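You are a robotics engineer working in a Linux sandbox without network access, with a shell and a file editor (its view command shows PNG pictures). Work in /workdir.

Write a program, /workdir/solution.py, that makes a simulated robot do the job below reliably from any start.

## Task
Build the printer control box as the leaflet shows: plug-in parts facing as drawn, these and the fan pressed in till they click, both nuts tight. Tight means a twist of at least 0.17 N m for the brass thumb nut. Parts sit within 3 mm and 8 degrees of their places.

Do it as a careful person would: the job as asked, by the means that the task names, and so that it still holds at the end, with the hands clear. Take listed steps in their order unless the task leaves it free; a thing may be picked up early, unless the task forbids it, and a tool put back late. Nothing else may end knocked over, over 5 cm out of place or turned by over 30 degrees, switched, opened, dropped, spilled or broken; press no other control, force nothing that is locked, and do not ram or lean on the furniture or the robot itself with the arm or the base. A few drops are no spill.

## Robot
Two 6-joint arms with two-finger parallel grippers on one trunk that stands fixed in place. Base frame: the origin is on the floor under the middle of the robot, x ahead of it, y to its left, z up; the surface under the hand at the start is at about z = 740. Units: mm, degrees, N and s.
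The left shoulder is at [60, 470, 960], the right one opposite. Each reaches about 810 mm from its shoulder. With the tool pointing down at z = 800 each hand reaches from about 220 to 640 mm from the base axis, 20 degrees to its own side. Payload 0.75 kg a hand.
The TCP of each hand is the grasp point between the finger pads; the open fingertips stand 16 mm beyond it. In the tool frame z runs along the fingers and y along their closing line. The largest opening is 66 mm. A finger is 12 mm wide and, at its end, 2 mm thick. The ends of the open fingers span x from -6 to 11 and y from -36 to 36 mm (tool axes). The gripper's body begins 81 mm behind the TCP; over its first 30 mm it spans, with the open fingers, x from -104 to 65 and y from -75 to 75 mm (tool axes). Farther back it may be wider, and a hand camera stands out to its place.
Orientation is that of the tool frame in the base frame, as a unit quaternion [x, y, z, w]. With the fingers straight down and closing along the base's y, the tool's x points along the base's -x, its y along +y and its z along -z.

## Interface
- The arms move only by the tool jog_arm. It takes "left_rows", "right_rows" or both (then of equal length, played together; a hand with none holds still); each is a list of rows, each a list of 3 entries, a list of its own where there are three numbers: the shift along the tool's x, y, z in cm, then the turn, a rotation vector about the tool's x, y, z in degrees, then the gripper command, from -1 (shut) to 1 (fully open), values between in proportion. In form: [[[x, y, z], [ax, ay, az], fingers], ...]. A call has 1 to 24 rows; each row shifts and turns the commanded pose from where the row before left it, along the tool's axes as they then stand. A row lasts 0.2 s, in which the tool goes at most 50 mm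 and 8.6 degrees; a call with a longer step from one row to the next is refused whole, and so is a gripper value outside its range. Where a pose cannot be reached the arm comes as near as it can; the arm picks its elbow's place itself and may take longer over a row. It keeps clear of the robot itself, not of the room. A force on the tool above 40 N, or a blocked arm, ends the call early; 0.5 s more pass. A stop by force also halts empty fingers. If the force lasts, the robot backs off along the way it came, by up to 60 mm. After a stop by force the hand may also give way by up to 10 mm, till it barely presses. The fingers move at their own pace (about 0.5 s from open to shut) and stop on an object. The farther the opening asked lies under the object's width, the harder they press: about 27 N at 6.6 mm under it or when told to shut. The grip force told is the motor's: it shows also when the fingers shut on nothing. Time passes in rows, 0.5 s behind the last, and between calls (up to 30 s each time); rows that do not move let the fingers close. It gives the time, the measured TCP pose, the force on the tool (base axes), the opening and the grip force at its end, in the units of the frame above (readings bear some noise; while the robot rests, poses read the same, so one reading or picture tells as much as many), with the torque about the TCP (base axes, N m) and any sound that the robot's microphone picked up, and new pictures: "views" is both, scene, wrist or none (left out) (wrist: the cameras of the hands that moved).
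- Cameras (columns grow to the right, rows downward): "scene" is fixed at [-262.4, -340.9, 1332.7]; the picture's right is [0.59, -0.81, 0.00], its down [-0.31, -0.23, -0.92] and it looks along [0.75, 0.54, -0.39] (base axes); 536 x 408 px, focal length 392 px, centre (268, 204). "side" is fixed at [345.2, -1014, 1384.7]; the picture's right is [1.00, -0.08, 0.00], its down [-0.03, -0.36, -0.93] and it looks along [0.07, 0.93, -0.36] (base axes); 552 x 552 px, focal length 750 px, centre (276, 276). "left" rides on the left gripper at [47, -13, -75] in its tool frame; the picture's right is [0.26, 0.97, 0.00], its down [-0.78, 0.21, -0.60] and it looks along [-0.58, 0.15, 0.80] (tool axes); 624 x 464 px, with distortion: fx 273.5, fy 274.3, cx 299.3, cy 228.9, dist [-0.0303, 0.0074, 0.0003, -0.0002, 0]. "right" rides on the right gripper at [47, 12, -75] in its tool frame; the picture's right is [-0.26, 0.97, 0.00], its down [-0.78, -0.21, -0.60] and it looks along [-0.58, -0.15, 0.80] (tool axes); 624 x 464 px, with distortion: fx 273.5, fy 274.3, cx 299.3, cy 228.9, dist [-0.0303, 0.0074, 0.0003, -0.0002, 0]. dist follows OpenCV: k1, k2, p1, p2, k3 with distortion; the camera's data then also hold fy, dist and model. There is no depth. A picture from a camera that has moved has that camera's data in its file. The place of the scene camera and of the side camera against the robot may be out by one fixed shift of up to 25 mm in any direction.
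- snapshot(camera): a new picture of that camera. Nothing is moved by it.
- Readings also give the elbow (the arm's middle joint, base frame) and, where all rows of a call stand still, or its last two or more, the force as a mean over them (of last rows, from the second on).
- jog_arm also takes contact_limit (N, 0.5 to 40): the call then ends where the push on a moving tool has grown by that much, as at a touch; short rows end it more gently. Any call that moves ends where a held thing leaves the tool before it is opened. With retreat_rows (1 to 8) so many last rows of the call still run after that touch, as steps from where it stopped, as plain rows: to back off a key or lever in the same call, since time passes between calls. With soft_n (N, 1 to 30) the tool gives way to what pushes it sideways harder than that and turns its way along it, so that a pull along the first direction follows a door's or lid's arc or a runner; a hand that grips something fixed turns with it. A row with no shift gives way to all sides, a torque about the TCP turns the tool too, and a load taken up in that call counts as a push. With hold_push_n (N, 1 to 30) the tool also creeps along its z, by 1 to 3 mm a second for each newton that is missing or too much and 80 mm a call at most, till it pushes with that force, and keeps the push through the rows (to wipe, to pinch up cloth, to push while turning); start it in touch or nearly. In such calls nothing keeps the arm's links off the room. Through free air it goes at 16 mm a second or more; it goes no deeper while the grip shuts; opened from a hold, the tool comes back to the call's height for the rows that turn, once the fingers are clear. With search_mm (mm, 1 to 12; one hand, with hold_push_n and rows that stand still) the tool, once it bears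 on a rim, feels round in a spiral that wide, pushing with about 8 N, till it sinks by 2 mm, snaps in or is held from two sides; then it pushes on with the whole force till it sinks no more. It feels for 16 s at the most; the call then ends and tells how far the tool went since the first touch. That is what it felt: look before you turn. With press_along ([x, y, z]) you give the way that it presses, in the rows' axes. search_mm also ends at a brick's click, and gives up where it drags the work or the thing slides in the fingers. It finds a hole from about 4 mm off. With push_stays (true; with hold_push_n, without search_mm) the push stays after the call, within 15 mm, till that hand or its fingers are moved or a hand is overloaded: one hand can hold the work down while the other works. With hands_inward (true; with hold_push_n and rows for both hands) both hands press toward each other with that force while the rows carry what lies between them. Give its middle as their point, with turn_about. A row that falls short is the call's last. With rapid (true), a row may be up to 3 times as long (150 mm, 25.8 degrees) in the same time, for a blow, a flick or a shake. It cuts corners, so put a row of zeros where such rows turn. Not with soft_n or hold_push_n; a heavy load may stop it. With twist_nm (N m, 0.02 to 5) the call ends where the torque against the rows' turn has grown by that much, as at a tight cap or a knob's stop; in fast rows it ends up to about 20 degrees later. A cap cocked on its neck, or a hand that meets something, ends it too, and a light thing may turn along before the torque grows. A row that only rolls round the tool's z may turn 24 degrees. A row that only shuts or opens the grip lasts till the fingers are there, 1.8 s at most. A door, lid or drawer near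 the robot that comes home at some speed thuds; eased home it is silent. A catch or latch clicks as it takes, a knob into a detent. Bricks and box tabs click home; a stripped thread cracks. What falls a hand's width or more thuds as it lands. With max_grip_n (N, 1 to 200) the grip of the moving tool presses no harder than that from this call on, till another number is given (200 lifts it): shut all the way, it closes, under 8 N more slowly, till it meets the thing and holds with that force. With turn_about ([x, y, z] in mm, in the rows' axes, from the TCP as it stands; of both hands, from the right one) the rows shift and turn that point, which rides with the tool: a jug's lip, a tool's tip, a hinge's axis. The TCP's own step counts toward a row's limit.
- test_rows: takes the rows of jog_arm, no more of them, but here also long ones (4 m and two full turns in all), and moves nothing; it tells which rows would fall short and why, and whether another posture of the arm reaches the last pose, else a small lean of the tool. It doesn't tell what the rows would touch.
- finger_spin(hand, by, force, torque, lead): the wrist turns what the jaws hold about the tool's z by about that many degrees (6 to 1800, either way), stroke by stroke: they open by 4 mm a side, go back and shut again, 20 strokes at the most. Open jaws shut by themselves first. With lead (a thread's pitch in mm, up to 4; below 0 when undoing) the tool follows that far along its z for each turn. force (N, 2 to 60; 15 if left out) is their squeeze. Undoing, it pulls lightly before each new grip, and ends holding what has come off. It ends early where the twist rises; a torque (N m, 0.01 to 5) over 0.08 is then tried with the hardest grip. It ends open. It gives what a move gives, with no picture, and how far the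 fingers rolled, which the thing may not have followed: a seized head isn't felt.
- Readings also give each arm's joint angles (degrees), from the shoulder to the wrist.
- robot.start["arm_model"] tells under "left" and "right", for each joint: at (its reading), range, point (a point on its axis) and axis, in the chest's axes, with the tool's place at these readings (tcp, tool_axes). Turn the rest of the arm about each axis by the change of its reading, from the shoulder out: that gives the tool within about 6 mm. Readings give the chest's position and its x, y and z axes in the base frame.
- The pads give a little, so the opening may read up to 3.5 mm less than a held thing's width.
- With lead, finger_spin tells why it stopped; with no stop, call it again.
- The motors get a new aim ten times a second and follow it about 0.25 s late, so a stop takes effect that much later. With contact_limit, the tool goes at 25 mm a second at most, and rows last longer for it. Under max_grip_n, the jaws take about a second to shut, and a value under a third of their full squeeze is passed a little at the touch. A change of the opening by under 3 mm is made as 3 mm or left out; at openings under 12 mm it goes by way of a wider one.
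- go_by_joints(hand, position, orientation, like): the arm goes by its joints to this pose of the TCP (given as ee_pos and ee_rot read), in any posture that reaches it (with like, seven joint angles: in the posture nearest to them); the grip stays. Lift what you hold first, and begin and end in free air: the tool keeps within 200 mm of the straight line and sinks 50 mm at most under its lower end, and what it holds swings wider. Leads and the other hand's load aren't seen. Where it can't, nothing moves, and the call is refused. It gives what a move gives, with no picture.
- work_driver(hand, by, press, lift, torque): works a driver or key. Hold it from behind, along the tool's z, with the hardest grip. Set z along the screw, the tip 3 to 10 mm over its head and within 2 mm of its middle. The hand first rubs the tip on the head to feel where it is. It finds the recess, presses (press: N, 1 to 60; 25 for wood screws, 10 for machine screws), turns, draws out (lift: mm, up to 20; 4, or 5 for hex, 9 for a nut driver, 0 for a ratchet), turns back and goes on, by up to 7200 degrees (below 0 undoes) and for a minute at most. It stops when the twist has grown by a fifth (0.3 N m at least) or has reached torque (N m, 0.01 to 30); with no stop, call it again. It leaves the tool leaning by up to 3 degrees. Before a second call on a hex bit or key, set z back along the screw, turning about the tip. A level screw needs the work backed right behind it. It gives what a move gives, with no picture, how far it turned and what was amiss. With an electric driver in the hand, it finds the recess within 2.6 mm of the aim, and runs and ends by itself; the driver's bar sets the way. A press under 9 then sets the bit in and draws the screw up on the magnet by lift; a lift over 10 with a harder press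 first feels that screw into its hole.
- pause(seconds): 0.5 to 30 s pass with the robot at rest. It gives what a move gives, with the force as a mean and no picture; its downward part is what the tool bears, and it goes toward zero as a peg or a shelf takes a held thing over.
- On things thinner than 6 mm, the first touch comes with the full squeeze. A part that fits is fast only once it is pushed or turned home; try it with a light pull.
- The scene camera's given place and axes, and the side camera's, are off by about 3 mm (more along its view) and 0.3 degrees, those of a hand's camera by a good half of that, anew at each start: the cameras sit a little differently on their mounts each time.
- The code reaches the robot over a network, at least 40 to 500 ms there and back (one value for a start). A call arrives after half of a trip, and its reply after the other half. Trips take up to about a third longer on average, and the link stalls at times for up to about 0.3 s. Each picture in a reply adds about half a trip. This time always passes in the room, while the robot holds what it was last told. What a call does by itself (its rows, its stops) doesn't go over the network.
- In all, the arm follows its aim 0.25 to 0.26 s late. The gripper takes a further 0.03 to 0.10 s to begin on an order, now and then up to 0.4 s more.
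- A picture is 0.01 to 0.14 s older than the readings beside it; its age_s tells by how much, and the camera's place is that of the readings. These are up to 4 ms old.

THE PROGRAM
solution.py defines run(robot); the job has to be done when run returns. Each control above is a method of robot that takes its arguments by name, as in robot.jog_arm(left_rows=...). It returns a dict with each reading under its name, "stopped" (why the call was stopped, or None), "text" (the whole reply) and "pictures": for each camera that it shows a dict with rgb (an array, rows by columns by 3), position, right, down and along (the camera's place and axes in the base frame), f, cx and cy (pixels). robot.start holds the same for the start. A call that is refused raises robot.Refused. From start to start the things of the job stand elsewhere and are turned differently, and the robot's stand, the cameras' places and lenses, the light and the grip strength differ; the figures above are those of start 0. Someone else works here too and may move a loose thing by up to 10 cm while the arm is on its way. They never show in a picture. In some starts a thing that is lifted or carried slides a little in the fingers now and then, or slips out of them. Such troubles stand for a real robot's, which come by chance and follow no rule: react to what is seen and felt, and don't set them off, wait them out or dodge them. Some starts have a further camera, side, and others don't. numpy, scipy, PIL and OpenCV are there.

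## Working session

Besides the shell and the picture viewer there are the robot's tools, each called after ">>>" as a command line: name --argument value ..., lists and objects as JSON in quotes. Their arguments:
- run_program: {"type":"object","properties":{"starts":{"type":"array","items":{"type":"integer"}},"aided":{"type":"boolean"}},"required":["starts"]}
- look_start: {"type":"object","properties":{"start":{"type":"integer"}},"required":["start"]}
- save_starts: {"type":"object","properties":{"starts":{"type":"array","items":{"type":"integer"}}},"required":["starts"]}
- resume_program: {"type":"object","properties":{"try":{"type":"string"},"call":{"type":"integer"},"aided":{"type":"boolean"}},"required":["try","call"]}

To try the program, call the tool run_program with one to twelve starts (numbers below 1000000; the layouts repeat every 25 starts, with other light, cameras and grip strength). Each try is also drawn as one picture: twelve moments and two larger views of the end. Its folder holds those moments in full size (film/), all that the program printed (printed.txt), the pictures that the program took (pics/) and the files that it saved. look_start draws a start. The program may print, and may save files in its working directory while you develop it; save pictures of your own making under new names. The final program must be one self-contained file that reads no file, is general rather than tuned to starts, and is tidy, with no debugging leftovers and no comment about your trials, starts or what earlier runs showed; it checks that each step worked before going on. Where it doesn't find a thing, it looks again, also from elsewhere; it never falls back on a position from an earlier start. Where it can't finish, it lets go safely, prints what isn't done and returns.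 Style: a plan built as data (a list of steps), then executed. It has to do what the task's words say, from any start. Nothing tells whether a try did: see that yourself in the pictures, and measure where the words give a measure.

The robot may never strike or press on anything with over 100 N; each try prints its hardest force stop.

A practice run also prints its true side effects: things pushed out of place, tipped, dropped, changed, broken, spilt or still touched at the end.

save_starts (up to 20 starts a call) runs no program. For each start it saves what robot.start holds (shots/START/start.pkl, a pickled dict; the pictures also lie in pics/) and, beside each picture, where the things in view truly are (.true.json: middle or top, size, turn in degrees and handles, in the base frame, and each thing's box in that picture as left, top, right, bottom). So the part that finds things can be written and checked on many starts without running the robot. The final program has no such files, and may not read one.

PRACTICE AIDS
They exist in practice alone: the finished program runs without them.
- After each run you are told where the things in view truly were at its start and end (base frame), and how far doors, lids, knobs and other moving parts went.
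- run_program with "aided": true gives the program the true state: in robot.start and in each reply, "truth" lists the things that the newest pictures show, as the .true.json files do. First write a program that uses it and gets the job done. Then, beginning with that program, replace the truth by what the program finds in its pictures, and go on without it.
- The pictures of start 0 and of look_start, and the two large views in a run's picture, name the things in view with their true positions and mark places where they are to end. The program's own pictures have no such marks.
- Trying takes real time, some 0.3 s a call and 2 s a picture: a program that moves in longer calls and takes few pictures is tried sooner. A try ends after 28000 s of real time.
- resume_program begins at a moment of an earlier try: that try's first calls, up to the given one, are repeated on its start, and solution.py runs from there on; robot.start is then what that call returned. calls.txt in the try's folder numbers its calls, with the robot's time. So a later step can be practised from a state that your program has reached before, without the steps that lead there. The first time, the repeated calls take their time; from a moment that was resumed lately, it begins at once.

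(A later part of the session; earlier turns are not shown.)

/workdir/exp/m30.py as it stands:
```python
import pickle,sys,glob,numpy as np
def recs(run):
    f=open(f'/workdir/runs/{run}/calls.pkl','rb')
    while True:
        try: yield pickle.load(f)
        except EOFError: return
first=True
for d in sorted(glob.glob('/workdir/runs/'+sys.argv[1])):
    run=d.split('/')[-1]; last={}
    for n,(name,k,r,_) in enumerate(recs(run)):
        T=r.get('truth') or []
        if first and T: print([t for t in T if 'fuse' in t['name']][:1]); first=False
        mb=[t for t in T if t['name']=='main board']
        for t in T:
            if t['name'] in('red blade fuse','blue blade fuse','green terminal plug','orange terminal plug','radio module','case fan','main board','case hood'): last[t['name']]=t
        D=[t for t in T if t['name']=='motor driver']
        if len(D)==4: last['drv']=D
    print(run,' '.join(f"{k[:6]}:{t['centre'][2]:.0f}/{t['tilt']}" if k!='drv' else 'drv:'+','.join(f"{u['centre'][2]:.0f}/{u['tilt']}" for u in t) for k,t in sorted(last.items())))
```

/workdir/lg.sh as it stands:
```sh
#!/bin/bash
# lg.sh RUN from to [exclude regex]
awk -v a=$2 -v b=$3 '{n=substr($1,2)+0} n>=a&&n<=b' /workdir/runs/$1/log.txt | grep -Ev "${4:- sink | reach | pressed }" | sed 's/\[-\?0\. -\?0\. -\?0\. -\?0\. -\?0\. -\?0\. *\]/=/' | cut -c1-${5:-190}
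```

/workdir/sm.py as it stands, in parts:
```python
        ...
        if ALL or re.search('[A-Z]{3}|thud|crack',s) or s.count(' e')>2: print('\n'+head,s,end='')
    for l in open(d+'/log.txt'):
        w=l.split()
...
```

```bash
cd /workdir; cat src/h_finder.py
```

```text
# ---------------------------------------------------------------- finding the things

CELL = 4.0
GROUND = np.dstack(np.meshgrid(np.arange(160, 900, CELL), np.arange(-640, 700, CELL), indexing="ij"))
DRIFT = spread(1.5, 0.5)
LYING_FLAT = spread((1e3, 1e3, 0.3), (0.1, 0.1, 1e3))

# Big things: their main colour (None: any but the bench's), and the usual heights of that colour and of their origin.
BIG = {"case": ("black", 8, 0), "main board": ("circuit", 17, 17.6), "hood": ("grey", 35, 8),
       "module board": (None, 8, 0), "hood board": (None, 8, 0)}
# Small parts: how many there are and the colours they are spotted by.
SMALL = {"driver": (4, ("blue", "purple")), "blue fuse": (1, ("blue",)), "red fuse": (1, ("red",)),
         "fan": (1, ("black",)), "nut": (2, ("brass",)), "green plug": (1, ("green",)),
         "orange plug": (1, ("orange",)), "radio": (1, ("black",))}
LOOK_ALIKES = [("blue", "purple"), ("red", "orange", "brass"), ("green", "circuit"), ("black", "circuit", "purple", "blue")]
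# The turns about its own z after which a part looks and fits the same.
SYMMETRY = {"red fuse": 180, "blue fuse": 180, "fan": 90, "nut": 30, "hood": 180}
# The wire holes or shield that mark a front: places across it, its y, the mark's height and that of a plain strip.
MARKS = {"green plug": ((-7.6, -2.5, 2.5, 7.6), -6, 13.8, 18.6), "orange plug": ((-2.5, 2.5), -6, 13.8, 18.6),
         "radio": ((-4, 0, 4), -2, 15, 24)}
NUT_OVER = shift(z=18) @ turn(x=180)
SIDES_DOWN = [pose(), turn(x=180), turn(x=90), turn(y=90), turn(x=-90), turn(y=-90)]


def ground_map(views, layer, height):
    """One layer of each view laid on a level and averaged, steep views counting most; and where any view sees."""
    points = np.dstack([GROUND, np.full(GROUND.shape[:2], BENCH + height)])
    total = weights = 0
    for view in views:
        pixels = view.pixels(points)
        weight = view.shows(pixels) * unit(points - view.camera[:3, 3])[..., 2] ** 8
        total, weights = total + weight * sample(layer(view).astype(np.float32), pixels), weights + weight
    return total / (weights + 1e-6), weights > 0.003


def peaks(score, count, apart):
    """The cells with the highest scores, each this far from the others."""
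    score, cells = score.copy(), []
    for _ in range(count):
        cells.append(np.unravel_index(score.argmax(), score.shape))
        score[norm(GROUND - GROUND[cells[-1]]) < apart] = -np.inf
    return cells


def rectangles(kind, views, front, near, count):
    """The likeliest poses of a big thing: where its colour fills its outline and ends there."""
    colour, height, level = BIG[kind]
    chance, seen = ground_map(views, lambda view: view.chance(COLOUR[colour or "wood"]), height)
    if not colour:
        chance = np.clip(1.2 - 2 * chance, -0.2, 1)
    evidence = ((chance - 0.4) * seen * (GROUND[..., 0] > front)).astype(np.float32)
    spots = CELL * (np.indices((91, 91)).transpose(1, 2, 0) - 45)
    yaws, scores = np.arange(-180, 0, 5), []
    for yaw in yaws:
        outside = (np.abs(spots @ turn(z=yaw)[:2, :2]) - SHAPES[kind].half[:2]).max(-1)
        scores.append(cv2.filter2D(evidence, -1, np.select([outside < 0, outside < 24], [1.0, -1.0])))
    best, turns = np.where(near, np.max(scores, axis=0), -1e9), yaws[np.argmax(scores, axis=0)]
    return [shift(*GROUND[cell], BENCH + level) @ turn(z=turns[cell]) for cell in peaks(best, count, 45)]


def fit_views(shape, T, covariance, views, reaches=(6, 4, 3, 2, 2)):
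    """Fits a shape to several pictures in turn; the last one has the most say."""
    fits = []
    for view in views:
        fits.append(view.fit(shape, T, covariance + DRIFT, reaches))
        T, covariance = fits[-1].T, fits[-1].covariance
    return Fit(T, covariance, *np.mean([(fit.edges, fit.colours, fit.area) for fit in fits], axis=0))


def calibrate(hands, sightings):
    """Finds each joint's hidden offset and the things' poses so that all sightings agree."""
    unknowns = hands + list(dict.fromkeys(thing for _, thing, _ in sightings))
    slots = {one: 6 * k + np.arange(6) for k, one in enumerate(unknowns)}
    for round_ in range(10):
        knowledge, pull = np.eye(6 * len(unknowns)) * 1e-4, np.zeros(6 * len(unknowns))
        terms = [(slots[hand], np.eye(6), -hand.offsets, spread((0.7, 0.7, 1), 2.2)) for hand in hands]
        for thing in unknowns[len(hands):]:
            miss = gap(thing.T, levelled(thing.T, BENCH + BIG[thing.kind][2]))
            if thing.kind == "case" or (len(sightings) > 5 and norm(miss[3:]) < 1.3 and abs(miss[2]) < 5.5):
                terms.append((slots[thing], np.eye(6), miss, LYING_FLAT))
        for shot, thing, fit in sightings:
            chain, q = shot.hand.chain, shot.reading + shot.hand.offsets
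            seen = fit.moved(chain.forward(q))
            miss, covariance = gap(seen.T, thing.T), 4 * seen.covariance + spread(0.7, 0.25)
            doubt = 1 + (round_ > 1) * miss @ np.linalg.solve(covariance, miss) / 12
            terms.append((np.r_[slots[shot.hand], slots[thing]], np.c_[chain.jacobian(q, fit.T[:3, 3]), -np.eye(6)],
                          miss, covariance * doubt))
        for slot, J, miss, covariance in terms:
            knowledge[np.ix_(slot, slot)] += J.T @ np.linalg.solve(covariance, J)
            pull[slot] += J.T @ np.linalg.solve(covariance, miss)
        step = np.linalg.solve(knowledge, pull)
        for hand in hands:
            hand.offsets = hand.offsets + step[slots[hand]]
        for thing in unknowns[len(hands):]:
            thing.T = nudge(thing.T, step[slots[thing]])


def levelled(T, height):
    return shift(T[0, 3], T[1, 3], height) @ turn(z=heading(T[:3, 0]))


def mark_evidence(kind, T, views):
    """Above zero where the pictures show a part's mark on the face that T makes its front, below where not."""
    across, y, mark, plain = MARKS[kind]
    evidence = 0.0
    for view in views:
        pixels = view.pixels(carry(T, [[(x, y, z) for x in across] for z in (mark, plain)]))
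        facing = -T[:3, 1] @ unit(view.camera[:3, 3] - carry(T, (0, y, mark)))
        if facing > 0.25 and view.shows(pixels).all():
            ratio = np.divide(*sample(view.image, pixels).max(2).mean(1) + 10)
            evidence += facing * np.clip(4 * (ratio - 1.3) if kind == "radio" else 5 * (0.75 - ratio), -1, 1)
    return evidence


def neck_evidence(T, views):
    """Above zero where the pictures show a nut's neck at the end where T has it, below where at the other."""
    evidence = 0.0
    for view in views:
        facing = -T[:3, 2] @ unit(view.camera[:3, 3] - T[:3, 3])
        near, far = (view.fit(SHAPES["nut"], one, spread(1.5, 3), (4, 3, 2, 2)).edges
                     for one in (T, T @ NUT_OVER)[::1 if facing > 0 else -1])
        evidence += facing * (near - (1 - 0.22 * abs(facing)) * far)
    return evidence


class Finder:
    """Looks over the bench with the hand cameras and enters what it finds."""

    def __init__(self, bench, hands):
        self.bench, self.hands = bench, hands
        self.shots = []

    def views(self):
        return (shot.hand.view(shot) for shot in self.shots)

    def call(self, hand):
        """Gets the other hand out of this one's way."""
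        for other in self.hands:
            if other is not hand:
                other.park()
        return hand

    def nearest_hand(self, point):
        return self.call(min(self.hands, key=lambda hand: norm(point - hand.chain.shoulder)))

    def sweep(self, twist=0):
        """Pictures of the whole working area from high above."""
        shots = []
        for hand in self.hands:
            side = np.sign(hand.chain.shoulder[1])
            self.call(hand).jaws = FULL_OPENING
            for x, y, yaw in ((300, 400, -70), (440, 420, 15), (550, 400, -20), (540, 230, 20),
                              (440, 230, -25), (430, 70, -10), (310, 120, -90)):
                hand.move(shift(x, side * y, BENCH + 200) @ turn(z=side * (yaw + twist)) @ DOWN)
                shots.append(hand.shoot())
        return shots

    def survey(self):
        for hand in self.hands:
            hand.step(shift(z=4) @ hand.tool)
        self.shots = self.sweep()
        for hand in self.hands:
            images = [shot.image for shot in self.shots if shot.hand is hand]
            hand.camera.balance(images)
            hand.camera.calibrate(images, FULL_OPENING)
        self.find_front()
        self.guess_big_things()
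        self.bench.obstacles.append(obstacle(box("black", (0, 1000), 1400, (0, BENCH + 50))[1]))
        sightings = []
        for hand in self.hands[::-1]:
            near = min(self.bench.all("main board", "hood"), key=lambda thing: norm(thing.middle - hand.chain.shoulder))
            for thing, count in ((near, 6), (self.bench.one("case"), 3)):
                self.sight(self.call(hand), thing, count, sightings)
        self.bench.obstacles.pop()
        self.find_front()
        self.find_boards()
        self.find_obstacles()

    def find_front(self):
        wood, seen = ground_map(self.views(), lambda view: view.chance(COLOUR["wood"]), 0)
        step = np.convolve(((wood - 0.5) * seen).sum(1) / (seen.sum(1) + 20), np.repeat([1, -1], 6), "same")
        self.bench.front = GROUND[np.argmax(step[:len(step) // 2]), 0, 0] - CELL / 2

    def guess_big_things(self):
        views = list(self.views())
        for kind in ("main board", "hood", "case"):
            guesses = rectangles(kind, views, self.bench.front + 20, True, 1)
            self.bench.things.append(Thing(kind, guesses[0]))
            log('guess', kind, brief(guesses[0]))  # dev
        self.find_obstacles()

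    def find_obstacles(self):
        """Whatever else covers a good patch of the bench is taken to be tall."""
        bare, seen = ground_map(self.views(), lambda view: view.chance(COLOUR["wood"]) + view.chance(COLOUR["fibre"]), 0)
        foreign = seen & (bare < 0.65) & (GROUND[..., 0] > self.bench.front + 60) & ~self.surroundings(45)
        foreign &= np.abs(GROUND[..., 1] - self.bench.one("case").T[1, 3]) < 560
        count, labels = cv2.connectedComponents(cv2.morphologyEx(foreign.astype(np.uint8), cv2.MORPH_OPEN, np.ones((15, 15))))
        del self.bench.obstacles[1:]
        for label in range(1, count):
            corners = cv2.approxPolyDP(cv2.convexHull(GROUND[labels == label].astype(np.float32)), 4, True)[:, 0]
            self.bench.obstacles.append(obstacle([(x + rise / 2, y, BENCH + rise) for x, y in corners for rise in (0, 280)]))
            log('obstacle', corners.min(0), corners.max(0))  # dev

    def surroundings(self, margin):
        """The cells of the bench that lie under the big things or this near to them."""
        covered = np.any([thing.covers(GROUND, margin) for thing in self.bench.all(*BIG)], axis=0)
        return covered & (GROUND[..., 0] > self.bench.front + 6)

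    def locate(self, thing, view, within):
        """The best fit in one picture of a big thing that may lie this far from where it is entered."""
        near = norm(GROUND - thing.T[:2, 3]) < within
        starts = [thing.T] + [T @ turn(z=flip) for T in rectangles(thing.kind, [view], self.bench.front, near, 1) for flip in (0, 180)]
        fits = [view.fit(thing.shape, T @ shift(z=rise), spread(15, 5), (16, 12, 8, 5, 3, 2, 2))
                for T in starts for rise in (0, 12)]
        return max(fits, key=lambda fit: fit.merit * fit.edges * (1 + 0.04 * fit.T[:3, 0] @ thing.T[:3, 0]))

    def sight(self, hand, thing, count, sightings):
        """Looks at a big thing in unlike postures, which shows where it is and how the joints are off."""
        postures, found = [], 0
        for _ in range(2 * count):
            poses, directions = hand.viewpoints(thing.middle, 230)
            joints = hand.chain.solve(poses) / (15, 15, 20, 25, 25, 70)
            novelty = np.min([norm(joints - q) for q in postures], axis=0) if postures else 10 * directions[:, 2]
            probe = hand.view(self.shots[0]._replace(opening=FULL_OPENING))
            shares = np.array([probe.share(thing.shape, probe.camera @ inverse(T @ hand.camera.mount) @ thing.T) for T in poses])
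            shot = hand.shoot_from(poses, 30 * np.maximum(0.92 - shares, 0) + 10 * (directions[:, 2] < 0.72) - novelty)
            postures.append(hand.joints / (15, 15, 20, 25, 25, 70))
            self.shots.append(shot)
            fit = self.locate(thing, hand.view(shot), 130)
            log('sight', hand.name, thing.kind, fit.edges, fit.colours, gap(thing.T, fit.T))  # dev
            if fit.edges > 0.5 and fit.colours > 0.5:
                if norm(gap(thing.T, fit.T)) > 25 + 25 * (found < 2):
                    sightings[:] = [one for one in sightings if one[1] is not thing]
                    thing.T = fit.T
                sightings.append((shot, thing, fit.moved(inverse(hand.tool))))
                calibrate(self.hands, sightings)
                found += 1
                if found == count:
                    return
        if not found:
            raise Trouble("the %s was not found" % thing.kind)

    def find_boards(self):
        """Finds the two flat boards that the parts were laid out on."""
        whole = [view.past(self.bench.all("case")) for view in self.views()]
        views = [view.past(self.bench.things) for view in whole]
        for kind, load in (("module board", "main board"), ("hood board", "hood")):
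            fits = []
            for T in rectangles(kind, whole, self.bench.front, norm(GROUND - self.bench.one(load).T[:2, 3]) < 150, 3):
                best = sorted(views, key=lambda view: view.share(SHAPES[kind], T) / norm(gap(view.camera, T)[:3]))[-5:]
                fits += [fit_views(SHAPES[kind], T @ turn(z=flip), spread((8, 8, 0), (0, 0, 4)), best, (10, 6, 3, 2, 2))
                         for flip in (0, 180)]
            log(kind, np.array([100 * f.edges * f.colours for f in fits]))  # dev
            best = max(fits, key=lambda fit: fit.edges * fit.colours * (1 + 0.07 * fit.T[0, 1]))
            self.bench.things.append(Thing(kind, levelled(best.T, BENCH)))

    def vents(self):
        return [Thing("vents", self.bench.one("hood").T)]

    def candidates(self, kind):
        """Places where the part's colour shows and no known thing accounts for it, the likeliest first."""
        def unaccounted(view):
            known = view.backdrop(self.bench.things + self.vents())[1]
            return view.chance(*keys) * ~widen(np.isin(known, keys), 4) * np.where(widen(np.isin(known, alike), 4), 0.4, 1)

        keys = [COLOUR[key] for key in SMALL[kind][1]]
        alike = [COLOUR[name] for name in next(names for names in LOOK_ALIKES if SMALL[kind][1][0] in names)]
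        heights = np.maximum(self.bench.level(GROUND) - BENCH, 6) + 7
        chance, size = ground_map(self.views(), unaccounted, heights)[0], SHAPES[kind].half.max() / CELL
        score = cv2.GaussianBlur(chance, (0, 0), size / 2) - 1.5 * cv2.GaussianBlur(chance, (0, 0), 2 * size)
        points = np.c_[GROUND.reshape(-1, 2), np.full(score.size, BENCH + 5)]
        score *= (self.bench.room(points, self.bench.things, 0) > 20).reshape(score.shape)
        score *= 0.5 * self.surroundings(60) + 0.5 * self.surroundings(150)
        return [np.r_[GROUND[cell], BENCH + heights[cell]] for cell in peaks(score, 8, 22) if score[cell] > 0.05]

    def close_views(self, point):
        """Two near pictures of a place from unlike directions; those at hand are used again."""
        views, sides = [], []
        for shot in self.shots[::-1]:
            camera = shot.hand.chain.forward(shot.reading + shot.hand.offsets) @ shot.hand.camera.mount
            side = camera[:3, 3] - point
            if len(views) < 2 and norm(side) < 185 and angle(side, UP) < 45 and all(angle(side, s) > 30 for s in sides):
                view = shot.hand.view(shot)
                if view.shows(view.pixels(point + box("black", 40, 40, 20)[1])).all():
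                    views.append(view)
                    sides.append(side)
        while len(views) < 2:
            views.append(self.close_view(point, sides))
            sides.append(views[-1].camera[:3, 3] - point)
        return views

    def close_view(self, point, sides, distance=155):
        """A new picture of a place, slantwise and from another direction than these."""
        hand = self.nearest_hand(point)
        poses, directions = hand.viewpoints(point, distance)
        alike = sum(np.maximum(45 - angle(directions, side), 0) for side in sides)
        self.shots.append(hand.shoot_from(poses, hand.travel(poses) + np.abs(angle(directions, UP) - 30) / 4
                                          + alike / 3 + 10 * self.blocked(point, directions)))
        return hand.view(self.shots[-1])

    def blocked(self, point, directions):
        return np.any([self.bench.room(point + reach * directions) < 8 for reach in (28, 42)], axis=0)

    def recognise(self, kind, point, views):
        """The best fit of a small part near a point, whichever way it lies."""
        shape, keys = SHAPES[kind], [COLOUR[key] for key in SMALL[kind][1]]
        known = [thing for thing in self.bench.all(*SMALL) if norm(thing.middle - point) < 70]
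        views = [view.past(known, 1).past(self.bench.all(*BIG) + self.vents(), 2, keys) for view in views]
        point = self.colour_middle(keys, point, views, shape.half.max() + 4)
        anchor = np.concatenate([face for face, colour in zip(shape.faces, shape.colours) if colour in keys]).mean(0)
        level, best = self.bench.level(point), []
        for tilt, favour in ((3, 1.15), (15, 1)):
            fits = []
            for side, yaw in itertools.product(SIDES_DOWN[:{360: 6, 180: 4}.get(SYMMETRY.get(kind, 360), 3)], range(0, 360, 30)):
                T = turn(z=yaw) @ side @ pose(-anchor)
                height = level - carry(T, shape.corners)[:, 2].min() if tilt < 5 else point[2]
                T = pose(views[0].on_level(views[0].pixels(point), height)) @ T
                fits.append((views[0].fit(shape, T, spread((4, 4, 2), (tilt, tilt, 15)), (10, 6, 4)), side))
            fits.sort(key=lambda one: -one[0].merit)
            for fit, side in fits[:12]:
                fit = fit_views(shape, fit.T, spread(2, (tilt, tilt, 12)), views[::-1])
                fit = fit_views(shape, fit.T, spread(1, (tilt / 2, tilt / 2, 6)), views, (4, 3, 2, 2))
                best.append((fit.merit * favour * (1.1 if side[2, 2] == 1 else 1), fit))
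        return max(best, key=lambda one: one[0])[1]

    @staticmethod
    def colour_middle(keys, point, views, radius):
        """Where the lines of sight through the middles of the coloured patches near a point meet."""
        for _ in range(4):
            knowledge, pull = np.eye(3) * 0.02, point * 0.02
            for view in views:
                rows, columns = np.nonzero((view.chance(*keys) > 0.5) & ~view.hidden)
                rays = unit(view.lens.rays[rows, columns] @ view.camera[:3, :3].T)
                rays = rays[norm(np.cross(rays, point - view.camera[:3, 3])) < radius]
                if len(rays):
                    across = np.eye(3) - np.outer(*[unit(rays.mean(0))] * 2)
                    knowledge, pull = knowledge + across, pull + across @ view.camera[:3, 3]
            point = np.linalg.solve(knowledge, pull)
        return point

    def search(self, kind):
        """Enters the missing parts of this kind that the pictures at hand lead to; tells whether all are there."""
        count, keys = SMALL[kind]
        if kind == "radio" and not self.bench.all(kind):
            with contextlib.suppress(Trouble):
                self.look_in_nest(kind, self.bench.one("module board").T @ RADIO_NEST)
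        for point in self.candidates(kind) if len(self.bench.all(kind)) < count else []:
            if any(norm(thing.middle - point) < 13 for thing in self.bench.all(*SMALL)):
                continue
            try:
                views = self.close_views(point)
            except Trouble:
                continue
            rivals = [other for other in SMALL if other == kind or keys[0] == SMALL[other][1][0] == "blue"]
            fits = {other: self.recognise(other, point, views) for other in rivals}
            found, fit = max(fits.items(), key=lambda item: item[1].merit)
            log('search', kind, point, [(k, round(float(f.edges), 2), round(float(f.colours), 2), int(f.merit)) for k, f in fits.items()])  # dev
            halo = views[-1].past(self.bench.all("case", "main board", *SMALL)).halo(SHAPES[found], fit.T, [COLOUR[key] for key in keys])
            overlap = -self.bench.room(carry(fit.T, SHAPES[found].points), floor=0).min()
            log('   halo', halo, overlap)  # dev
            clear = fit.edges - halo > (0.33 if found == "radio" else 0.42) and fit.colours > 0.55
            if clear and overlap < 6 and len(self.bench.all(found)) < SMALL[found][0]:
                over = found == "nut" and neck_evidence(fit.T, views) < 0
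                self.enter(Thing(found, fit.T @ NUT_OVER if over else fit.T))
            if len(self.bench.all(kind)) == count:
                break
        return len(self.bench.all(kind)) == count

    def look_in_nest(self, kind, nest):
        """Enters a part if it stands in this nest, where its outline says more than its colours do."""
        views = self.close_views(carry(nest, (0, 0, 7)))
        fits = [fit_views(SHAPES[kind], nest @ turn(z=yaw), spread((3, 3, 1), (1, 1, 3)), views + views[::-1], (10, 6, 3, 2, 2))
                for yaw in (0, 180)]
        fit = max(fits, key=lambda fit: fit.edges + fit.colours)
        log('nest', fit.edges, fit.colours, gap(nest, fit.T))  # dev
        if fit.edges > 0.5 and fit.colours > 0.42:
            self.enter(Thing(kind, fit.T))

    def enter(self, thing):
        self.bench.things.append(thing)
        if thing.kind in MARKS:
            self.tell_front(thing)
        self.settle(thing)

    def settle(self, thing):
        """Enters a part at the height where it just touches what it lies on."""
        rise = self.bench.rise_to_rest(thing)
        thing.T = shift(z=rise * (-4 < rise < 7)) @ thing.T

    def find_parts(self, *needed):
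        """Enters the small parts that are missing, with new sweeps while any of these kinds is."""
        for twist in (None, 12, -15):
            if twist or not self.shots:
                self.shots = self.sweep(twist or 0)
            if not [kind for kind in SMALL if not self.search(kind) and kind in needed]:
                break

    def find_again(self, thing):
        """Looks for a thing that is not where it was entered: first round that place, then everywhere."""
        point = np.r_[thing.middle[:2], self.bench.level(thing.middle) + 15]
        self.shots = []
        if thing.kind in BIG:
            return self.follow_big(thing)
        self.bench.things.remove(thing)
        self.close_view(point, [self.close_view(point, [], 230).camera[:3, 3] - point], 230)
        self.find_parts(thing.kind)

    def follow_big(self, thing):
        sides = []
        for distance in (260, 320, 260, 320):
            view = self.close_view(thing.middle, sides, distance)
            sides.append(view.camera[:3, 3] - thing.middle)
            fit = self.locate(thing, view, 160)
            if fit.edges > 0.5 and fit.colours > 0.5:
                moved, thing.T = norm(gap(thing.T, fit.T)), fit.T
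                if moved < 10:
                    return
        raise Trouble("the %s was not found again" % thing.kind)

    def tell_front(self, thing):
        """Turns the entry of a plug or the radio so that its front is where pictures show its mark."""
        turns = [turn(z=yaw) for yaw in range(0, 360, 90 if thing.kind == "orange plug" else 180)]
        views = []
        for _ in range(4):
            hand = self.nearest_hand(thing.middle)
            poses, directions = hand.viewpoints(thing.middle, 150)
            evidence = np.array([mark_evidence(thing.kind, thing.T @ one, views) for one in turns])
            fronts = np.array([-(thing.T @ one)[:3, 1] for one in turns])
            unseen = (np.abs(evidence) < 0.3) & (fronts[:, 2] > -0.55)
            if np.diff(np.sort(evidence))[-1] > 0.35 and not (unseen.any() and evidence.max() < 0.35):
                break
            news = np.clip(directions @ fronts[unseen if unseen.any() else fronts[:, 2] > -0.55].T, 0.25, 0.65).sum(1)
            self.shots.append(hand.shoot_from(poses, hand.travel(poses) - 30 * news + 10 * self.blocked(thing.middle, directions)))
            view = hand.view(self.shots[-1])
            seen = view.fit(thing.shape, thing.T, spread(2.5, 3))
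            view.camera = thing.T @ inverse(seen.T) @ view.camera
            views.append(view)
        evidence = [mark_evidence(thing.kind, thing.T @ one, views) for one in turns]
        log('front', thing.kind, np.array(evidence) * 10, len(views))  # dev
        thing.T = thing.T @ turns[np.argmax(evidence)]
```

```bash
cd /workdir && cat src/a_geom.py src/c_models.py src/d_camera.py
```

```text
"""Builds the printer control box with two soft arms, steered by the hand cameras.

Lengths are in mm, angles in degrees, and poses are 4 x 4 matrices.
"""
import contextlib
import copy
import functools
import itertools
from collections import namedtuple

import cv2
import numpy as np
from scipy.spatial import ConvexHull
from scipy.spatial.transform import Rotation

# ---------------------------------------------------------------- geometry

UP = np.array([0.0, 0.0, 1.0])


def pose(position=(0, 0, 0), rotation=None):
    T = np.eye(4)
    T[:3, 3] = position
    if rotation is not None:
        T[:3, :3] = rotation
    return T


def shift(x=0.0, y=0.0, z=0.0):
    return pose((x, y, z))


def turn(x=0.0, y=0.0, z=0.0):
    """The pose that is turned by this rotation vector."""
    return pose(rotation=cv2.Rodrigues(np.radians([x, y, z]))[0])


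def rotvec(T):
    return Rotation.from_matrix(T[:3, :3]).as_rotvec(degrees=True)


def inverse(T):
    return pose(-T[:3, :3].T @ T[:3, 3], T[:3, :3].T)


def carry(T, points):
    """Points given in the frame T, in the frame that T is given in."""
    return np.asarray(points, float) @ T[:3, :3].T + T[:3, 3]


def nudge(T, twist):
    """T shifted by twist[:3] and turned about its own origin by twist[3:], in the outer axes."""
    return pose(T[:3, 3] + twist[:3], (turn(*twist[3:]) @ T)[:3, :3])


def gap(A, B):
    """The twist that nudges A to B."""
    return np.r_[B[:3, 3] - A[:3, 3], rotvec(B[:3, :3] @ A[:3, :3].T)]


def unit(v):
    return v / np.maximum(np.linalg.norm(v, axis=-1, keepdims=True), 1e-9)


def norm(v):
    return np.linalg.norm(v, axis=-1)


def angle(u, v):
    return np.degrees(np.arccos(np.clip(unit(u) @ unit(v), -1, 1)))


def heading(v):
    return np.degrees(np.arctan2(v[1], v[0]))


def wrap(degrees):
    return (degrees + 180) % 360 - 180


# ---------------------------------------------------------------- kinematics

ELBOW_OFFSET, UPPER_ARM, FOREARM, HAND = 59.55, 300.0, 300.0, 199.7
DOWN = turn(y=180)


class Chain:
    """One arm: waist, shoulder, elbow, forearm roll, wrist pitch, wrist roll."""

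    def __init__(self, shoulder, sense):
        self.shoulder, self.sense = shoulder, sense

    def frames(self, q):
        """The frame of each joint, and last that of the tool."""
        s = self.sense
        links = [pose(self.shoulder) @ turn(z=s * q[0]), turn(y=q[1]),
                 shift(ELBOW_OFFSET, 0, UPPER_ARM) @ turn(y=q[2]),
                 shift(z=FOREARM) @ turn(z=s * q[3]), turn(y=q[4]), turn(z=s * q[5]), shift(z=HAND)]
        return list(itertools.accumulate(links, np.matmul))

    def forward(self, q):
        return self.frames(q)[-1]

    def jacobian(self, q, point=(0, 0, 0)):
        """Shift (mm) of a point of the tool and turn (degrees) for one degree of each joint."""
        frames = self.frames(q)
        axes = np.array([F[:3, 1] if j in (1, 2, 4) else self.sense * F[:3, 2]
                         for j, F in enumerate(frames[:6])])
        levers = carry(frames[-1], point) - np.array([F[:3, 3] for F in frames[:6]])
        return np.c_[np.radians(np.cross(axes, levers)), axes].T

    def solve(self, T):
        """Joint angles for one pose or a stack of poses, elbow up and wrist bent down."""
        R = T[..., :3, :3]
        wrist = T[..., :3, 3] - HAND * R[..., 2] - self.shoulder
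        upper, crook = np.hypot(ELBOW_OFFSET, UPPER_ARM), np.arctan2(ELBOW_OFFSET, UPPER_ARM)
        waist = np.arctan2(wrist[..., 1], wrist[..., 0])
        bend = np.arccos(np.clip((norm(wrist) ** 2 - upper ** 2 - FOREARM ** 2)
                                 / (2 * upper * FOREARM), -1, 1))
        lift = (np.arctan2(norm(wrist[..., :2]), wrist[..., 2])
                - np.arctan2(FOREARM * np.sin(bend), upper + FOREARM * np.cos(bend)))
        cw, sw = np.cos(waist)[..., None], np.sin(waist)[..., None]
        cf, sf = np.cos(lift + bend)[..., None], np.sin(lift + bend)[..., None]
        outward = cw * R[..., 0, :] + sw * R[..., 1, :]
        x = cf * outward - sf * R[..., 2, :]
        y = cw * R[..., 1, :] - sw * R[..., 0, :]
        z = sf * outward + cf * R[..., 2, :]
        s = self.sense
        return np.degrees(np.stack([
            s * waist, lift - crook, bend + crook, s * np.arctan2(y[..., 2], x[..., 2]),
            np.arccos(np.clip(z[..., 2], -1, 1)), s * np.arctan2(z[..., 1], -z[..., 0])], axis=-1))


# ---------------------------------------------------------------- the things of the job
# Each thing has its origin in the middle of its underside (the main board: of its upper face),
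# x to the right as drawn in the leaflet, y to the back and z up.

PEGS = [(-64, 44), (64, 14), (-64, -44), (64, -44)]
POSTS = [(-83, 0), (83, 0)]
RADIO_NEST = shift(102, -61, 8)
SOCKET_DEPTH = 6.0
SOCKETS = {  # colour, x, y, pocket along x, pocket along y
    "X": ("black", -42, 32, 8.6, 18.6), "Y": ("black", -14, 32, 8.6, 18.6),
    "Z": ("black", 14, 32, 8.6, 18.6), "E": ("black", 42, 32, 8.6, 18.6),
    "RADIO": ("black", -45, 0, 18.6, 5.0),
    "10A": ("red", -48, -32, 4.4, 15.6), "15A": ("blue", -24, -32, 4.4, 15.6),
    "POWER": ("green", 8, -34, 19.6, 8.6), "HEAT": ("orange", 42, -34, 10.6, 8.6),
}


def board_solids():
    solids = [box("circuit", 140, 100, (-1.6, 0)), box("grey", 26, 14, (0, 20)), box("black", (30, 44), 14, (0, 1)),
              box("grey", (-70, -58), (-24, -12), (0, 7))]
    solids += [prism("grey", 57, y, (0, 9), 3.4) for y in (-8.5, -20.5)]
    solids += [prism("black", x, y, (0, 0.05), 2.75, 8) for x, y in PEGS]
    for colour, x, y, length, width in SOCKETS.values():
        solids += frame(colour, x, y, (0, SOCKET_DEPTH), length, width, 2)
    return solids


def case_solids():
    solids = [box("black", 184, 109, (0, 6))] + frame("black", 0, 0, (0, 16), 184, 109, 3)
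    for x, y in POSTS:
        solids += [prism("black", x, y, (6, 46), 6), prism("grey", x, y, (46, 58), 3)]
    for x, y in PEGS:
        solids += [prism("brass", x, y, (6, 12), 4.5, 6), prism("grey", x, y, (12, 19), 2, 6)]
    return solids


def hood_solids():
    solids = [box("grey", 190, 115, (0, 33)), prism("black", 0, 0, (33, 33.05), 17.5, 16)]
    solids += frame("grey", 0, 0, (33, 42), 40.6, 40.6, 3)
    return solids + [prism("black", x, y, (33, 33.05), 3.7) for x, y in POSTS]


def slot_solids():
    return [box("black", (side * x - 1.2, side * x + 1.2), y, (33, 33.05))
            for side in (-1, 1) for x in range(32, 63, 6) for y in ((-45, -23), (23, 45))]


def module_board_solids():
    solids = [box("fibre", 250, 200, (0, 8))] + [box("grey", (x - 2, x + 2), (0, 80), (8, 16)) for x in (-45, 45)]
    for k, pocket in enumerate([(9.5, 19.5)] * 4 + [(5, 16.5)] * 2 + [(19.5, 6)]):
        solids += frame("grey", 33.5 * k - 99, -61, (8, 12.5), *pocket, 2)
    return solids


def hood_board_solids():
    return ([box("fibre", 250, 200, (0, 8))] + [prism("grey", x, -66, (8, 14), 2.5, 6) for x in (58, 104)]
            + frame("grey", -95, -66, (8, 14), 20.5, 9.5, 2) + frame("grey", -51, -66, (8, 14), 11.5, 9.5, 2))


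def foot(colour, length, width, height):
    """The block of a plug-in part that goes into the socket, bevelled below."""
    return colour, np.r_[box(colour, length, width, (0.8, height))[1], box(colour, length - 1.2, width - 1.2, [0])[1]]


def fuse_solids(colour):
    blades = [box("steel", 4.1, sorted((s * 1.9, s * 7)), (0.8, 8)) for s in (-1, 1)]
    return [foot(colour, 4, 15, 8), box(colour, 5, 19, (8, 19))] + blades


def plug_solids(colour, length, poles):
    solids = [foot(colour, length - 2, 8, 8), box(colour, length, 12, (8, 21))]
    for x in 5.08 * (np.arange(poles) - (poles - 1) / 2):
        solids += [prism("grey", x, 0, (21, 21.1), 1.8, 8), box("black", (x - 1.7, x + 1.7), (-6.1, -6), (11.3, 16.3))]
    return solids


def fan_solids():
    dots = [prism("grey", x, y, (20, 20.1), 2, 8) for x in (-16, 16) for y in (-16, 16)]
    return [box("black", 40, 40, (0, 20)), prism("grey", 0, 0, (20, 20.1), 7.1, 16)] + dots


SHAPES = {
    "module board": Shape(module_board_solids(), 3.0),
    "hood board": Shape(hood_board_solids(), 3.0),
    "case": Shape(case_solids(), 2.0),
    "main board": Shape(board_solids(), 2.0),
    "hood": Shape(hood_solids(), 2.0),
    "slotted hood": Shape(hood_solids() + slot_solids(), 2.0),
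    "vents": Shape([box("black", x, y, (33, 33.1)) for x in ((-70, -30), (30, 70)) for y in ((-46, -22), (22, 46))], 20.0),
    "driver": Shape([foot("black", 8, 18, 9), box("purple", 15, 21, (9, 10.6)), box("blue", 13.8, (-4, 9.5), (10.6, 21)),
                     prism("grey", 0, -7.5, (10.6, 12.1), 2.3, 8)], sunk=SOCKET_DEPTH),
    "radio": Shape([foot("black", 18, 4.4, 8), box("black", 21, 1.7, (8, 28)),
                    box("steel", 13.6, (-3.4, -0.85), (9.5, 20))], sunk=SOCKET_DEPTH),
    "red fuse": Shape(fuse_solids("red"), sunk=SOCKET_DEPTH),
    "blue fuse": Shape(fuse_solids("blue"), sunk=SOCKET_DEPTH),
    "green plug": Shape(plug_solids("green", 21, 4), sunk=SOCKET_DEPTH),
    "orange plug": Shape(plug_solids("orange", 12, 2), sunk=SOCKET_DEPTH),
    "nut": Shape([prism("brass", 0, 0, (0, 4), 7), prism("brass", 0, 0, (4, 14), 12),
                  prism("black", 0, 0, (-0.05, 14.05), 3.25)]),
    "fan": Shape(fan_solids(), 1.5),
}

# A finger in the tool's frame, y counted from its gripping face.
FINGER_TIP = np.array([3.9, 0.0, 16.6])
FINGER_EDGES = [((-1, 0.05, 16.6), (8.8, 0.1, 16.6), 8), ((-1, 0.05, 16.6), (-21.4, 5.7, -40), 16),
                ((8.8, 2.1, 16.6), (14.1, 13.9, -10), 16)]
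FINGER_HULLS = [
    np.array([(-1, 0, 16.6), (8.8, 0, 16.6), (-1, 2.1, 16.6), (8.8, 2.1, 16.6),
              (-21.4, 5.7, -40), (-21.4, 27, -40), (20, 5.7, -40), (20, 27, -40)]),
    np.array([(16.7 + 10 * np.cos(a), y, -48 + 10 * np.sin(a)) for a in np.arange(12) * np.pi / 6 for y in (5, 28)]),
    box("black", (-22, 23), (5.7, 28), (-66, -40))[1],
]


# ---------------------------------------------------------------- the hand cameras

FULL_OPENING = 66.0


class Camera:
    """A hand camera: where it sits on the tool, its white balance and what the fingers hide."""

    def __init__(self, picture, tool):
        self.lens = Lens(picture)
        self.told_mount = inverse(tool) @ self.told_pose(picture)
        self.mount = self.told_mount.copy()
        self.gain = np.ones(3)

    @staticmethod
    def told_pose(picture):
        u, _, v = np.linalg.svd(np.array([picture["right"], picture["down"], picture["along"]]).T)
        return pose(picture["position"], u @ v)

    def finger_pixels(self, points, opening, side):
        return self.lens.project(carry(inverse(self.mount), (points + (0, opening / 2, 0)) * (1, side, 1)))

    def hidden(self, opening):
        mask = np.zeros((self.lens.height, self.lens.width), np.uint8)
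        for side, hull in itertools.product((-1, 1), FINGER_HULLS):
            corners = np.round(self.finger_pixels(hull, opening, side)).astype(np.int32)
            cv2.fillConvexPoly(mask, cv2.convexHull(corners), 1)
        return widen(mask, 3)

    def calibrate(self, images, opening):
        """Finds the true mount from the outline of the dark fingers, which stand alike in all images."""
        lines = [np.linspace(a, b, count + 4)[2:-2] for a, b, count in FINGER_EDGES]
        points = np.concatenate(lines)
        ahead = np.concatenate([line + 0.1 * unit(line[1] - line[0]) for line in lines])
        mean = np.mean(images, axis=0) * self.gain
        silhouette = np.clip(mean[..., [0, 0, 0]], 75, 110)
        for reach in (16, 12, 8, 4, 2, 2):
            view = View(self.lens, silhouette if reach > 2 else mean, self.mount, None)
            rows, borders = [], []
            for side in (-1, 1):
                pixels = self.finger_pixels(points, opening, side)
                normals = unit((self.finger_pixels(ahead, opening, side) - pixels)[:, ::-1] * (1, -1))
                inward = self.finger_pixels(np.array([[3.0, 4.0, -5.0]]), opening, side) - pixels
                normals *= -np.sign(np.sum(normals * inward, axis=1))[:, None]
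                borders.append(view.sharp_borders(pixels, normals, reach))
                moved = [self.finger_pixels(points - step * (1, side, 1), opening, side) for step in np.eye(3)]
                rows.append(np.sum((moved - pixels) * normals, axis=2).T)
            J, (miss, strength) = np.concatenate(rows), np.concatenate(borders, axis=1)
            step = np.zeros(3)
            for round_ in range(5):
                weight = strength / (1 + ((miss - J @ step) * (1 + round_) / reach) ** 2)
                step = np.linalg.solve(J.T @ (J * weight[:, None]) + np.eye(3), J.T @ (weight * miss))
            self.mount[:3, 3] += step

    def balance(self, images):
        """Sets the white balance by the bench, which is the commonest colour in these images."""
        pixels = np.concatenate([image[~self.hidden(FULL_OPENING)][::7] for image in images]) + 1.0
        tints = np.log(pixels[:, ::2] / pixels[:, 1:2])
        middle = np.log(BENCH_COLOUR[::2] / BENCH_COLOUR[1])
        for width in (0.25, 0.15, 0.1, 0.07, 0.05, 0.05, 0.05):
            bench = (norm(tints - middle) < width) & (pixels[:, 0] > 80)
            middle = tints[bench].mean(0)
        self.gain = BENCH_COLOUR / np.percentile(pixels[bench], 70, axis=0)
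```

```bash
cd /workdir && export OMP_NUM_THREADS=1 && for d in runs/02[012]_start*; do grep -HE "STOPPED|thud" $d/log.txt | grep -v torque | sed 's/runs\///; s/\/log.txt//' | cut -c1-150; done | head -50
```

```text
020_start3:#737 !! STOPPED stopped in row 3 (left hand): the force on the tool passed its limit at 40 N (the readings are from after the stop); the co
020_start3:#1555 !! STOPPED stopped (left hand): the force on the tool passed its limit at 46 N (the readings are from after the stop); the commanded 
020_start6:#1018 !! ['heard: thud, thud']
021_start0:#1272 !! STOPPED stopped in row 4 (right hand): the held thing left the tool; the commanded pose is now the measured one
021_start11:#1434 !! STOPPED stopped in row 1 (left hand): the held thing left the tool; the commanded pose is now the measured one
021_start2:#1054 !! ['heard: thud']
021_start2:#1055 !! ['heard: thud, thud, thud']
022_start25:#684 !! STOPPED stopped (left hand): the held thing left the tool; the commanded pose is now the measured one
022_start29:#613 !! STOPPED stopped in row 3 (left hand): the force on the tool passed its limit at 42 N (the readings are from after the stop); the c
022_start3:#1554 !! STOPPED stopped in row 6 (right hand): the held thing left the tool; the commanded pose is now the measured one
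022_start6:#1104 !! STOPPED stopped in row 4 (right hand): the held thing left the tool; the commanded pose is now the measured one
022_start6:#1443 !! STOPPED stopped in row 5 (right hand): the held thing left the tool; the commanded pose is now the measured one
022_start6:#1513 !! STOPPED stopped in row 5 (right hand): the held thing left the tool; the commanded pose is now the measured one
```

```bash
cd /workdir && export OMP_NUM_THREADS=1 && python3 sm.py '022_*' | cut -c1-260
```

```text
## 022_start3
#209 s2 main w1 e1.2 e1.2 #271TRB:left hand met something on its way; w1 #322TRB:main board slipped out of fingers; w1 e7.1
#378 s3 driver w2 w1 e-2.0 r0.0 r0.0 e-1.5 r-0.2 r-0.2 snap e3.7
#808 s7 radio w1 SLID e-0.9 snap
#1533 s15 nut w2 #1554STOP:the held thing left the tool; the comma #1554TRB:right arm was stopped on its way; SLID #1568TRB:nut slipped out of fingers; w1 w3 w2 w1 e4.8 [#1942 47min]
## 022_start5
#752 s9 blue w2 w1 #809TRB:blue fuse was not where it had been; w1 w3 w2 w1 e-0.0 r4.0 snap
#1218 s12 hood w1 e2.0 e1.9 e13.8 [#1762 39min]
## 022_start6
#669 s7 radio w1 SLID e0.2 snap
#878 s10 green w2 w1 SLID e1.3 snap
#1081 s12 hood w1 #1104STOP:the held thing left the tool; the comma #1104TRB:right arm was stopped on its way; SLID #1112TRB:hood slipped out of fingers; w1 e13.0
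#1422 s15 nut w2 #1443STOP:the held thing left the tool; the comma #1443TRB:right arm was stopped on its way; SLID #1457TRB:nut slipped out of fingers; w3 w2 #1513STOP:the held thing left the tool; the comma #1513TRB:right arm was stopped on its way; SLID #152
#1831 s17 fan w2 SLID w1 e5.9 snap [#1934 47min]
## 022_start7
#644 s9 blue w2 w1 SLID #704TRB:blue fuse lay askew in fingers; w2 w1 e0.6 r4.2 snap pht [#1590 44min]
## 022_start8
#213 s2 main w1 SLID e7.2
#816 s9 blue w2 #834TRB:blue fuse was not gripped; w2 #856TRB:blue fuse was not where it had been; w2 w1 e-2.4 r4.7 snap
#1203 s12 hood w1 SLID e13.9 [#1700 38min]
## 022_start10
#425 s5 driver w2 #440TRB:driver was not gripped; w2 w1 e4.6 snap
#524 s6 driver w3 #541TRB:driver was not where it had been; w2 w1 e3.3 snap pht
#781 s9 blue w2 #799TRB:blue fuse was not where it had been; w2 w1 e1.7 snap pht
 [#1649 35min]
## 022_start25
#631 s8 red w2 w2 #684STOP:the held thing left the tool; the comma w2 w1 e-0.2 r4.1 snap [#1687 40min]
## 022_start27
#827 s9 blue w2 w2 w2 w2 w2 w2 #1038TRB:blue fuse could not be turned right way up; w2 w2 w2 w2 w1 e-3.5 r4.0 snap [#1901 40min]
## 022_start29
#507 s6 driver w2 w1 e4.0 #613STOP:force snap pht
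#918 s10 green w3 w2 REF w1 e1.8 snap [#1663 37min]
## 022_start36
#484 s5 driver w2 SLID w1 e-0.3 snap
#720 s8 red w2 SLID w1 e-0.9 r2.8 snap pht
#829 s9 blue w2 w1 #881TRB:blue fuse was not where it had been; w3 w2 w2 w1 e-0.1 r6.9 snap [#1811 40min]
```

```bash
cd /workdir && diff -r src /tmp/src_022 && echo same; export OMP_NUM_THREADS=1; for x in "022_start3 1533 1580" "022_start6 1422 1530" "022_start3 255 325"; do set -- $x; echo "--- $1"; ./lg.sh $1 $2 $3 'head pan| sink | reach | pressed |see |grip|halo' 200 | sed "s/'//g" | head -32; done
```

```text
same
--- 022_start3
#1533 box hood 0.88 0.97 [0.3 -0.7 -0.1 0.3 -0.6 0.1]
#1533 confirm nut 0.93 0.74 [-0.4 -0.8 0.5 0. -0.2 2.3] true [-0.6 0. 0. ] yaw-177 tilt0 case[398, 67]-89
#1533 == STEP 15 set a nut on the right stud
#1533 way nut 15 4.25 [(right, 23, 30, 40, [508, -136, 748], 0), (right, 23, 0, 0, [395, -15, 795], 0)] 12
#1553 in hand NEW 0.70 1.00 0.86 [-0.9 0.3 0.2 -0.5 -0.1 -0.6] 22.30
#1554 !! STOPPED stopped in row 6 (right hand): the held thing left the tool; the commanded pose is now the measured one
#1554 !! [stopped in row 6 (right hand): the held thing left the tool; the commanded pose is now the measured one]
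#1554 TROUBLE the right arm was stopped on its way
#1556 in hand SLID 0.01 0.05 0.01 [0.3 0.1 0.1 0. -0.2 -0.3] 0.00
#1568 search nut [576. -52. 753.] [(nut, 0.81, 0.81, 679)]
#1568 TROUBLE the nut slipped out of the fingers
#1573 way nut 89 13.69 [(right, 14, 25, 24, [504, -142, 760], 90)] 2
--- 022_start6
#1422 box hood 0.88 0.97 [-4.2 -0.8 -0.6 0.1 0.3 2. ]
#1422 confirm nut 0.74 0.74 [-0.2 0.1 1.6 -0.4 -1.1 -0.8] true [0.3 0.1 0. ] yaw75 tilt0 case[398, 113]-87
#1422 == STEP 15 set a nut on the right stud
#1422 way nut 88 4.29 [(right, 23, 45, 45, [364, 32, 789], 0), (left, 23, 0, 0, [399, 29, 795], 0)] 26
#1442 in hand NEW 0.94 0.98 0.88 [-0.3 0. -0. 0. 0.2 0. ] 22.90
#1443 !! STOPPED stopped in row 5 (right hand): the held thing left the tool; the commanded pose is now the measured one
#1443 !! [stopped in row 5 (right hand): the held thing left the tool; the commanded pose is now the measured one]
#1443 TROUBLE the right arm was stopped on its way
#1445 in hand SLID 0.00 0.25 0.00 [1.2 0.1 2.2 0.3 0.4 -0.4] 0.00
#1457 search nut [460. -212. 755.] [(nut, 0.81, 0.86, 943)]
#1457 TROUBLE the nut slipped out of the fingers
#1462 way nut 164 10.47 [(right, 23, 29, 46, [487, -226, 760], 90), (right, 23, 46, 45, [412, 44, 789], 0), (left, 23, 0, 0, [396, 29, 795], 0)] 51
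#1480 in hand NEW 0.85 0.84 0.87 [0.1 -0.1 -0.1 -0.3 0.1 0.4] 22.30
#1483 in hand  0.60 0.62 0.89  22.30
#1495 way nut 90 4.43 [(right, 23, 46, 45, [412, 44, 789], 0), (left, 23, 0, 0, [396, 29, 795], 0)] 37
#1512 in hand NEW 0.93 0.95 0.88 [-0.2 -0. -0. 0.2 0.1 0.3] 22.60
#1513 !! STOPPED stopped in row 5 (right hand): the held thing left the tool; the commanded pose is now the measured one
#1513 !! [stopped in row 5 (right hand): the held thing left the tool; the commanded pose is now the measured one]
#1513 TROUBLE the right arm was stopped on its way
#1515 in hand SLID 0.00 0.00 0.00 [0.6 0. 0.3 -0. -0.1 0. ] 0.00
#1527 search nut [488. -256. 755.] [(nut, 0.81, 0.88, 833)]
#1527 TROUBLE the nut slipped out of the fingers
--- 022_start3
#255 feeler [2.5 0. ]
#262 entered main board 1.25 true [1. -2.5 0.2] yaw-0 tilt0 case[398, 66]-89
#267 in hand  0.30 0.64 0.85  13.10
#271 TROUBLE the left hand met something on its way
#273 in hand  0.19 0.59 0.84  13.10
#277 in hand  0.23 0.64 0.90  13.10
#290 way main board 6 0.02 [(left, 14, 6, 0, [392, 66, 753], 0)] 2
#293 box case 0.79 0.97 [0.6 -0.3 0.2 -0.2 -0.3 -0.1]
#316 in hand NEW 0.10 0.11 0.55 [-0.2 -0.1 0.1 0.6 -1. 0.6] 0.00
#322 TROUBLE the main board slipped out of the fingers
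```

```bash
cd /workdir && grep -E "entered (main board|hood)" runs/02[012]_start*/log.txt | awk '$4+0<4 || $5+0<4' | sed 's/runs\///; s/\/log.txt//' | grep -E " [0-3]\.[0-9]+ true" | cut -c1-150; ./lg.sh 022_start3 225 271 'head pan| pressed |see |grip|halo' 150 | sed "s/'//g" | head -50
```

```text
021_start1:#249 entered main board 1.67 true [1. -1. 6.2] yaw-0 tilt0 case[347, 61]-90
021_start2:#240 entered main board 0.91 true [1. -1. 6.2] yaw0 tilt0 case[401, 64]-89
021_start2:#265 entered main board 0.54 true [2. -1.5 7.2] yaw0 tilt0 case[401, 64]-89
022_start3:#246 entered main board 1.16 true [-0. -0. 0.2] yaw-0 tilt0 case[399, 64]-89
022_start3:#262 entered main board 1.25 true [1. -2.5 0.2] yaw-0 tilt0 case[398, 66]-89
022_start5:#1257 entered hood 1.96 true [2. 2. 13.] yaw-1 tilt0 case[401, 65]-89
022_start5:#1272 entered hood 1.86 true [1. 0.5 13. ] yaw-0 tilt0 case[401, 65]-89
#226 reach 3 [-0.4 -0.2 0.5] [0.1 1. ] [0.1 -0.2]
#231 in hand NEW 0.45 0.61 0.90 [1.2 0. -0.5 -0.2 -0. 0.1] 13.10
#235 in hand  0.25 0.63 0.85  13.10
#236 reach 1 [-0.2 -0.1 1.1] [-0.1 0.8] [-0.1 -0.5]
#238 in hand  0.27 0.54 0.85  13.10
#239 reach 1 [0.2 0.1 0.4] [-0.4 1.2] [-0.4 -0.9]
#239 feeler [0. 0.]
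#240 sink 8.00 [-0.4 -0.2 7.3] 4.40
#241 sink 6.50 [-0.1 -0.1 7.1] 2.90
#242 sink 5.00 [0.6 -0.4 6.9] 5.00
#243 sink 3.50 [0.6 -0.8 6.8] 10.30
#244 sink 2.00 [0.7 -0.8 6.8] 14.40
#246 entered main board 1.16 true [-0. -0. 0.2] yaw-0 tilt0 case[399, 64]-89
#249 reach 2 [0.7 -0.6 0.8] [-1.2 0.9] [0.4 -0.5]
#251 in hand  0.29 0.58 0.85  13.10
#255 reach 4 [1.1 0.1 -0.7] [-1.2 0. ] [0.4 -0.2]
#255 feeler [2.5 0. ]
#256 sink 8.00 [-0. -0. 8.4] 1.60
#257 sink 6.50 [-0.2 0.1 7.5] 2.10
#258 sink 5.00 [-0. -0.5 6.9] 11.80
#259 sink 3.50 [0.1 -0.5 6.9] 13.80
#260 sink 2.00 [0.1 -0.7 6.8] 14.00
#262 entered main board 1.25 true [1. -2.5 0.2] yaw-0 tilt0 case[398, 66]-89
#265 reach 2 [0.4 -1.2 0.7] [-1.2 -1.2] [0.4 1. ]
#267 in hand  0.30 0.64 0.85  13.10
#271 TROUBLE the left hand met something on its way
```

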